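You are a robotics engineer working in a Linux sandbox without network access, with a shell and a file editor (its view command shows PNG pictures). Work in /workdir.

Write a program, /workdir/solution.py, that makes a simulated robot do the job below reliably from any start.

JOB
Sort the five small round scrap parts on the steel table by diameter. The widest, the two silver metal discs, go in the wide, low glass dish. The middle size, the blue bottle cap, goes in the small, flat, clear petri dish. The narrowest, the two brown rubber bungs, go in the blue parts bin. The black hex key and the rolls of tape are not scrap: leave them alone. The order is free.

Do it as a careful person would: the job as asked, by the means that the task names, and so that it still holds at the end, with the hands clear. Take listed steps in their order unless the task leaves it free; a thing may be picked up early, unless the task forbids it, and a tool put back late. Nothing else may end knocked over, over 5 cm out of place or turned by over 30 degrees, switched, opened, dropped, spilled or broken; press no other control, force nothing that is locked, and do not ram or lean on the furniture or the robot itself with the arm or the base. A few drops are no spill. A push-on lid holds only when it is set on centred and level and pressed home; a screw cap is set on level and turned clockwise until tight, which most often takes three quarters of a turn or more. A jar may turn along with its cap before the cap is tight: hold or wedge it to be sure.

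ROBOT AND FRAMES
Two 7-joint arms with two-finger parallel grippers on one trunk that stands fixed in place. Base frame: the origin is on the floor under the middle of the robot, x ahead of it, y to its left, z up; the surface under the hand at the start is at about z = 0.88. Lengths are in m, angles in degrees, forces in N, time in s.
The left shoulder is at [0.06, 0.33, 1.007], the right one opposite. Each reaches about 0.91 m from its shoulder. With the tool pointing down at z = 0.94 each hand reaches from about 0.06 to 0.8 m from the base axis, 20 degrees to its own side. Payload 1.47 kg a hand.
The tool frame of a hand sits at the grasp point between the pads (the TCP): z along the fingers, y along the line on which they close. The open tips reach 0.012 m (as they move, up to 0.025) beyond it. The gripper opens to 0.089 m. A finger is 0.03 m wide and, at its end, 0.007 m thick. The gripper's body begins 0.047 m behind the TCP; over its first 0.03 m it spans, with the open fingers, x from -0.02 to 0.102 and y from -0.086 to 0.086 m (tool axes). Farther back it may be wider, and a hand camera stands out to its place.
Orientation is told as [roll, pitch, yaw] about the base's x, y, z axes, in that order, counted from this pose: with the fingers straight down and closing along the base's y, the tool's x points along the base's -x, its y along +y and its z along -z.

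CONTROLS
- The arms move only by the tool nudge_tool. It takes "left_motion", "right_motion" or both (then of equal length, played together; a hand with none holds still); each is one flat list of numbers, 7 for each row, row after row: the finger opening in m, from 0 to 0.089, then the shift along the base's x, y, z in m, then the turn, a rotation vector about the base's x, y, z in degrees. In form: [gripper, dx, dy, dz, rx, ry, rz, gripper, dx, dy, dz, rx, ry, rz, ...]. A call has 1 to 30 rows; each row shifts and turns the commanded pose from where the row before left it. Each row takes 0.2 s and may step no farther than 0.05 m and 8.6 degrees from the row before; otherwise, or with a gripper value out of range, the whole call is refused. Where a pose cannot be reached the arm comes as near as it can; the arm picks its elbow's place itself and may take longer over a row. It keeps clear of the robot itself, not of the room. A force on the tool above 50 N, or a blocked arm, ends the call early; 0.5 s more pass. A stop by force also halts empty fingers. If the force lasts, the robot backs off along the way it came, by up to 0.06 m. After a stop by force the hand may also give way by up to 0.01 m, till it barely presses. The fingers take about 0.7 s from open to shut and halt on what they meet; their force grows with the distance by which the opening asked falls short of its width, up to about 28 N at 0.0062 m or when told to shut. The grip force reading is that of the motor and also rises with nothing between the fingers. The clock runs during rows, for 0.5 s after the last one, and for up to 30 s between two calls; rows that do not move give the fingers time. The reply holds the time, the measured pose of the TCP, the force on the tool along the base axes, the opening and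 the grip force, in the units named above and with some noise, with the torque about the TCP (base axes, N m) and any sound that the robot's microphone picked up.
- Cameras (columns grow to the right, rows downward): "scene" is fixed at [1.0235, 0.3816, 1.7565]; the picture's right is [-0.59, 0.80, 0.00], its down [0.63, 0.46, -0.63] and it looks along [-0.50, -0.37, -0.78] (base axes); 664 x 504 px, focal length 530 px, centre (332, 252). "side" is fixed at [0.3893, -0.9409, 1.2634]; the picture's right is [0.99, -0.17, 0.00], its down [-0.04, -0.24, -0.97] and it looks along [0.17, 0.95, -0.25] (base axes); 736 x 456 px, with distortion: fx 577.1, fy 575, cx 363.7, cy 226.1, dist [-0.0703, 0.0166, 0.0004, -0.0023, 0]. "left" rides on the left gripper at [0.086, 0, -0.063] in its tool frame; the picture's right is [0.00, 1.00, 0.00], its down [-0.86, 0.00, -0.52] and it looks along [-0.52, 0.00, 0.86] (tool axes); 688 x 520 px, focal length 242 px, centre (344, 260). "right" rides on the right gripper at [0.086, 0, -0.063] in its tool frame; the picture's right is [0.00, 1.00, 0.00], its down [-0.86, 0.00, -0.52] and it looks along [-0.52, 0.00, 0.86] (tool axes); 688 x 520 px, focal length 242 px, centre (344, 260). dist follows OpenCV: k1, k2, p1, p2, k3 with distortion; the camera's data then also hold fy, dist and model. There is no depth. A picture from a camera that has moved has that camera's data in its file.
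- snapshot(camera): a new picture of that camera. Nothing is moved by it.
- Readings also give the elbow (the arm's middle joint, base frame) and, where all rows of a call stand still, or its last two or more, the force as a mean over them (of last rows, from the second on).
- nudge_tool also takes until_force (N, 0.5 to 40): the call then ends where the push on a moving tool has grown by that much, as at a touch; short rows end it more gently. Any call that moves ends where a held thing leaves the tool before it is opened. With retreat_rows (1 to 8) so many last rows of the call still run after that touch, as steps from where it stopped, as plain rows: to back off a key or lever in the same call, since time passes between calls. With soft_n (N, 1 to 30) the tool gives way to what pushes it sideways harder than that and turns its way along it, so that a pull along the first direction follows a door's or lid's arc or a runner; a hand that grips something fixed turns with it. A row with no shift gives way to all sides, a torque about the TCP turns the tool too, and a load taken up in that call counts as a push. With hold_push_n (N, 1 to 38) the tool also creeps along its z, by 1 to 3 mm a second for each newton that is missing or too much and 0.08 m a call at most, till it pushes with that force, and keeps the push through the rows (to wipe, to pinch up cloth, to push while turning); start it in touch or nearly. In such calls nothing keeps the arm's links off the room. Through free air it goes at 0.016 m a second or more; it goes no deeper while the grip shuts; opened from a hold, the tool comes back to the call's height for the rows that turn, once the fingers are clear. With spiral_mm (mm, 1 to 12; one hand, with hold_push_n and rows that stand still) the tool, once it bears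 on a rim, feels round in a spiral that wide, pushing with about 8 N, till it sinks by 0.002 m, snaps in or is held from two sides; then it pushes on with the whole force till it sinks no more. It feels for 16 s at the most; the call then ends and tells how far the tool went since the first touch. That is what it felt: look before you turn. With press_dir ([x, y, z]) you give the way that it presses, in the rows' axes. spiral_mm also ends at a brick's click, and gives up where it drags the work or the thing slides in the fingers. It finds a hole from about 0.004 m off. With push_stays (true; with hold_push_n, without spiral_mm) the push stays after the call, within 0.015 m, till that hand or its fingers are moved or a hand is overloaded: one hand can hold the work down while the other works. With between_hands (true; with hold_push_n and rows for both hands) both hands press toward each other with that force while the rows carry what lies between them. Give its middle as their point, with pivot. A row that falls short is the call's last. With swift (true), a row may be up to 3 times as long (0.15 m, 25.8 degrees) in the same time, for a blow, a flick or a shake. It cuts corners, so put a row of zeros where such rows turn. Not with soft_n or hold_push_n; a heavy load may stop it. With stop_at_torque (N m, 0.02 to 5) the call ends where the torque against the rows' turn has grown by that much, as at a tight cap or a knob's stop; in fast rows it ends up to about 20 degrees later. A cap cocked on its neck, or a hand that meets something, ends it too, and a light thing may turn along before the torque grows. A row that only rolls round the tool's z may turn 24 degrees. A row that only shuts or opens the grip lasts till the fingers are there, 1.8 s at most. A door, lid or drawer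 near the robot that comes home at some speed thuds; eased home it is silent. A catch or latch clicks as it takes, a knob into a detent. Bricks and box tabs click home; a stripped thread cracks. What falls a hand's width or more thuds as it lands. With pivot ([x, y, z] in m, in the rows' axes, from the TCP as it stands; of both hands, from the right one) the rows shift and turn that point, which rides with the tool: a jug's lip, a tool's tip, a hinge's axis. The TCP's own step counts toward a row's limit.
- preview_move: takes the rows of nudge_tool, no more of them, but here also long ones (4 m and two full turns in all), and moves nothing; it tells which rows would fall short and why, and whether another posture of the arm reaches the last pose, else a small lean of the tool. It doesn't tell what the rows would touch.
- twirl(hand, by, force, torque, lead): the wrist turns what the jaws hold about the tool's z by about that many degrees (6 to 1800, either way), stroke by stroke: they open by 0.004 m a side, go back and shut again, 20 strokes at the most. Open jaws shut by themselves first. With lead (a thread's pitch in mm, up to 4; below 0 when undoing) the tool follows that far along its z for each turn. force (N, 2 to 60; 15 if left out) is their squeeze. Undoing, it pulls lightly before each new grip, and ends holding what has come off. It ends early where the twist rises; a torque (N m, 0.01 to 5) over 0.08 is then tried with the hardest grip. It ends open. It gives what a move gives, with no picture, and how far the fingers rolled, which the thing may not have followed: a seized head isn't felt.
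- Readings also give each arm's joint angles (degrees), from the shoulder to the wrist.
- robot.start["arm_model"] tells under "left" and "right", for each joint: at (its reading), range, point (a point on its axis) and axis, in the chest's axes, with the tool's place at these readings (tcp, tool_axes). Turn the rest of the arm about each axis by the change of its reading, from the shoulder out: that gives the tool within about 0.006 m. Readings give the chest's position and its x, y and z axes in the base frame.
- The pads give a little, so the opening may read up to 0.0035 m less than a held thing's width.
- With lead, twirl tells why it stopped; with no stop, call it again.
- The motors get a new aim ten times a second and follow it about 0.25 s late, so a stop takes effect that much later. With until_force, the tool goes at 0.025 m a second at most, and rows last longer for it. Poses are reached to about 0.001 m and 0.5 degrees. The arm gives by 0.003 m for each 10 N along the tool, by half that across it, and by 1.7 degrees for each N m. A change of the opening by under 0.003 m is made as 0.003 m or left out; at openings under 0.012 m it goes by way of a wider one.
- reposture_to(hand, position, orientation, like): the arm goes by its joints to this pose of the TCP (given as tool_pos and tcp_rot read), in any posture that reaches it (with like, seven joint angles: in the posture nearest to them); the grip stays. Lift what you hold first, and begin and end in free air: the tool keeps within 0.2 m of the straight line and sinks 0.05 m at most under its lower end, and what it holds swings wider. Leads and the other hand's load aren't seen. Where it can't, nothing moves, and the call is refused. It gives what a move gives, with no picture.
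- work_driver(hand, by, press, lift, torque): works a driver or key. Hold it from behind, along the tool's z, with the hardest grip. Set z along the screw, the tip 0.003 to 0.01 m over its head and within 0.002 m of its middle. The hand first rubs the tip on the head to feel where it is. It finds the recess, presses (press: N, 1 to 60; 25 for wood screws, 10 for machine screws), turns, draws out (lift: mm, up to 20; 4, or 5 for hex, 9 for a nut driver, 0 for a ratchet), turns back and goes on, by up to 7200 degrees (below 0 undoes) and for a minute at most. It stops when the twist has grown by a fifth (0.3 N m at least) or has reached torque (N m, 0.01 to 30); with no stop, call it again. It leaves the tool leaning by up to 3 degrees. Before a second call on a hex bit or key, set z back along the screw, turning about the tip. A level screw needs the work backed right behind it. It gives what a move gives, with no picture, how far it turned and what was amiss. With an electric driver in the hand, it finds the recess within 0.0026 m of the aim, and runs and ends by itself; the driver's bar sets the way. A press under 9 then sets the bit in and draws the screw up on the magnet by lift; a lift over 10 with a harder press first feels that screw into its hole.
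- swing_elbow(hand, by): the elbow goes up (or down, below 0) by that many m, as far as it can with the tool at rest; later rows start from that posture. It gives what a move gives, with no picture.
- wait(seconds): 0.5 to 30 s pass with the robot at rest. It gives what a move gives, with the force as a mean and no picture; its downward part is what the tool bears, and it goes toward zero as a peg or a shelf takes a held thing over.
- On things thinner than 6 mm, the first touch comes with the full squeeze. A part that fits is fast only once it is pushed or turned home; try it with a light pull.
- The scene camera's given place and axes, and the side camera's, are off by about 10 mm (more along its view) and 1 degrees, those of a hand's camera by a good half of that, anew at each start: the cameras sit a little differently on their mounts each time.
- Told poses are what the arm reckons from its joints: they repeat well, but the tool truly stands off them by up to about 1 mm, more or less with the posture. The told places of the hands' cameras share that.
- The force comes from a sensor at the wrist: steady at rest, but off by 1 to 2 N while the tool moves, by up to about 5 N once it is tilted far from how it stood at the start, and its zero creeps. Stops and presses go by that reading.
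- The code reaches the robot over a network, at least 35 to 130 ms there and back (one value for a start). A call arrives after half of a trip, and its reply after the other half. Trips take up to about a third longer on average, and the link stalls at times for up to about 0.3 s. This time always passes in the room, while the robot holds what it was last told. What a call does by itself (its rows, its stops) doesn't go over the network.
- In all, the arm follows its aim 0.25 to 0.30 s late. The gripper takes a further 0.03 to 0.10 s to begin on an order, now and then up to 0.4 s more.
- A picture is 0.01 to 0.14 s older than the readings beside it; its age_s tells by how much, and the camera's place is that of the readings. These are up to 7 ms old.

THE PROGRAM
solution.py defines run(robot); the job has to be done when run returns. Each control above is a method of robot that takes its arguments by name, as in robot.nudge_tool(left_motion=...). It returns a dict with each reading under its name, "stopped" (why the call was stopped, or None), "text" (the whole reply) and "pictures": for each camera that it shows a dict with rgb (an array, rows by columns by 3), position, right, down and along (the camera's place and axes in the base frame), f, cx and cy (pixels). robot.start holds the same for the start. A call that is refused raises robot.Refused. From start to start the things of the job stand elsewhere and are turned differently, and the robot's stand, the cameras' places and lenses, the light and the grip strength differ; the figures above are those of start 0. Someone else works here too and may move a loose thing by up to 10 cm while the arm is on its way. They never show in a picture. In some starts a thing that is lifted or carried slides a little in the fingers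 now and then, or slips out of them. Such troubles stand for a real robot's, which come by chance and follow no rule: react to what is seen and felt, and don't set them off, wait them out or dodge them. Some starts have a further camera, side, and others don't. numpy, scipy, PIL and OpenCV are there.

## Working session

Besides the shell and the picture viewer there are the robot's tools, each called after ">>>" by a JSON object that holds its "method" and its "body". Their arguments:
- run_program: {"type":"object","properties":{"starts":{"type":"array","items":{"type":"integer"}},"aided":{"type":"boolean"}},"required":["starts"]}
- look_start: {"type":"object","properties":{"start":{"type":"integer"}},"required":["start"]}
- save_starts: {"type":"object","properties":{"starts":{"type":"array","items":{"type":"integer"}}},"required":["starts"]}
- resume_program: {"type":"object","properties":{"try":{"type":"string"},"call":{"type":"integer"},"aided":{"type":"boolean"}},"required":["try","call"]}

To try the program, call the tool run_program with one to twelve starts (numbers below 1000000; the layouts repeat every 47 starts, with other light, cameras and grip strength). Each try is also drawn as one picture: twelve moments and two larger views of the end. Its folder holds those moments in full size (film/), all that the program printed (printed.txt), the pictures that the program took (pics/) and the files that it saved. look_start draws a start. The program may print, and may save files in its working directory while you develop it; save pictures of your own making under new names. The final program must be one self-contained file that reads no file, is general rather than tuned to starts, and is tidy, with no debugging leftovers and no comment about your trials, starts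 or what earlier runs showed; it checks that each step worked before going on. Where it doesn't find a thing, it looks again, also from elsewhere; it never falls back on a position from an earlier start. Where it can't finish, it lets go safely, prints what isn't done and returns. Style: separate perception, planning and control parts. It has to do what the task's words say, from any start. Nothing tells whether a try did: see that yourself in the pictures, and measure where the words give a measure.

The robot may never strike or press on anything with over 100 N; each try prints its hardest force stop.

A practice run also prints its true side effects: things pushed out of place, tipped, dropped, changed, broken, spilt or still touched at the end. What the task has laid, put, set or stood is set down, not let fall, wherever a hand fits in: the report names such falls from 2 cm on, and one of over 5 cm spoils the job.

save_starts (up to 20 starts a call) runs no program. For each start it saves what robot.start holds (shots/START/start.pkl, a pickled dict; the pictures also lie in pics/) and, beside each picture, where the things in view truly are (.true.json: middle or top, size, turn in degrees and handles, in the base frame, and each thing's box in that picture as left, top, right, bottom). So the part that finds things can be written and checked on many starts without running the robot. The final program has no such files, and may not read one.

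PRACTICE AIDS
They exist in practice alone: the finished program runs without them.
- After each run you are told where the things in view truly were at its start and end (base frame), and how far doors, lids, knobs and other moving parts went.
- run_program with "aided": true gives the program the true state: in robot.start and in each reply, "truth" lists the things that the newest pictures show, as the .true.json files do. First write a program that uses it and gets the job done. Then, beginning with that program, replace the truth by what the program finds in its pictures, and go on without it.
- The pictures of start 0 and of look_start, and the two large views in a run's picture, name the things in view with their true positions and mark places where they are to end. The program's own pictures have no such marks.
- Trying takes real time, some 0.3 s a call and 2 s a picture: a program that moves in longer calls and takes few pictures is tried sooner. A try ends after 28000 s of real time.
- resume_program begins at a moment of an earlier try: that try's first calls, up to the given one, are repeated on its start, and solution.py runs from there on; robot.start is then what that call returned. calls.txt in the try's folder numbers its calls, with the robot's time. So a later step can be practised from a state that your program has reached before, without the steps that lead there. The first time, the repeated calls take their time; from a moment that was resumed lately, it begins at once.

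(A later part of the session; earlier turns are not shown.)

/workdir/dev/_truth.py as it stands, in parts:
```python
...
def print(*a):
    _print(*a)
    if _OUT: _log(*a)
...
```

View /workdir/view/a.png

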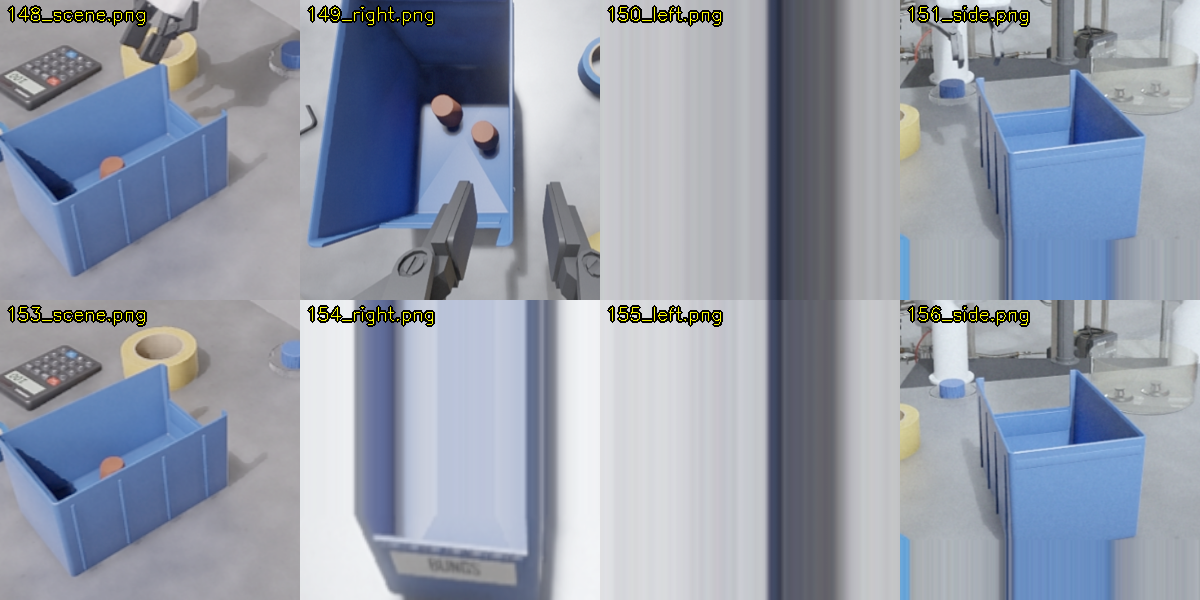

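View /workdir/runs/023_start141046/film.png

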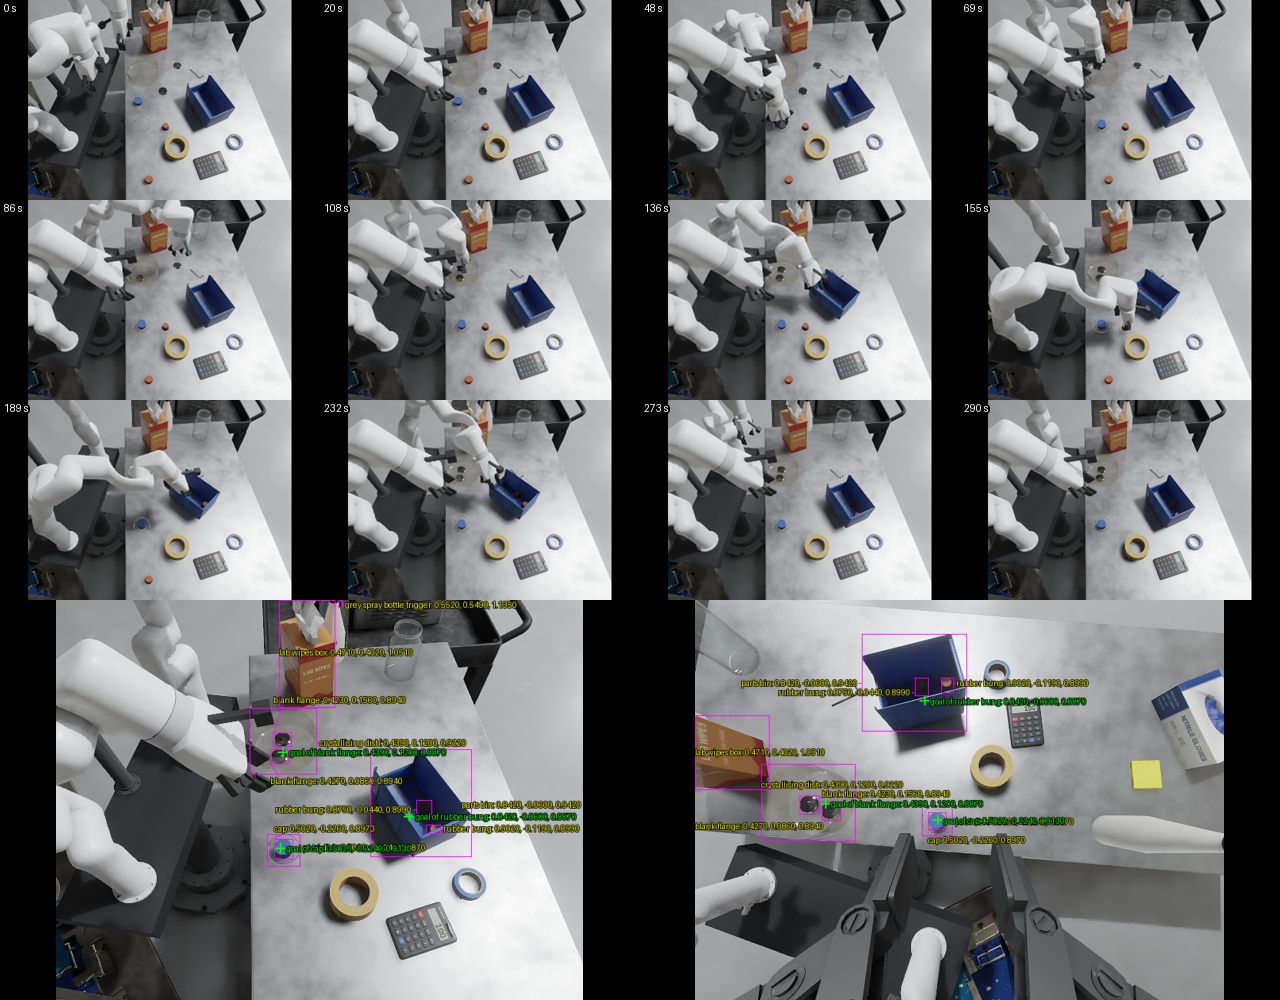

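```bash
cd /workdir; md5sum solution.py; wc -l solution.py; python -c "import ast,sys; ast.parse(open('solution.py').read()); print('parses')"; grep -nE "open\(|pickle|imwrite|imread|truth|np\.load|np\.save" solution.py; ls runs | tail -20
```

```text
723260929dd333ae0d08dd5285cd5bd3  solution.py
2200 solution.py
parses
020_start40
020_start41
020_start42
020_start43
020_start44
020_start45
020_start46
022_start42
023_start100192
023_start141046
023_start211536
023_start323068
023_start434224
023_start47044
023_start545286
023_start656442
023_start767551
023_start878754
023_start94045
023_start989816
```

```bash
cd /workdir/runs; for d in 023_start*; do echo "=== $d"; cat $d/printed.txt | cut -c1-220 | head -40; done; ls 023_start141046
```

```text
=== 023_start100192
Trouble: the fingers closed to 0 mm on the disc.
All five parts are sorted.
=== 023_start141046
Trouble: the disc isn't where it was.
All five parts are sorted.
=== 023_start211536
All five parts are sorted.
=== 023_start323068
Trouble: the disc slipped out of the fingers.
All five parts are sorted.
=== 023_start434224
All five parts are sorted.
=== 023_start47044
All five parts are sorted.
=== 023_start545286
All five parts are sorted.
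=== 023_start656442
All five parts are sorted.
=== 023_start767551
All five parts are sorted.
=== 023_start878754
All five parts are sorted.
=== 023_start94045
Trouble: the left arm has no free way there.
All five parts are sorted.
=== 023_start989816
All five parts are sorted.
calls.txt
film
film.png
pics
printed.txt
solution.py
```

```bash
cd /workdir; md5sum solution.py runs/022_start42/solution.py runs/023_start*/solution.py | awk '{print $1}' | sort | uniq -c
```

```text
     14 723260929dd333ae0d08dd5285cd5bd3
```

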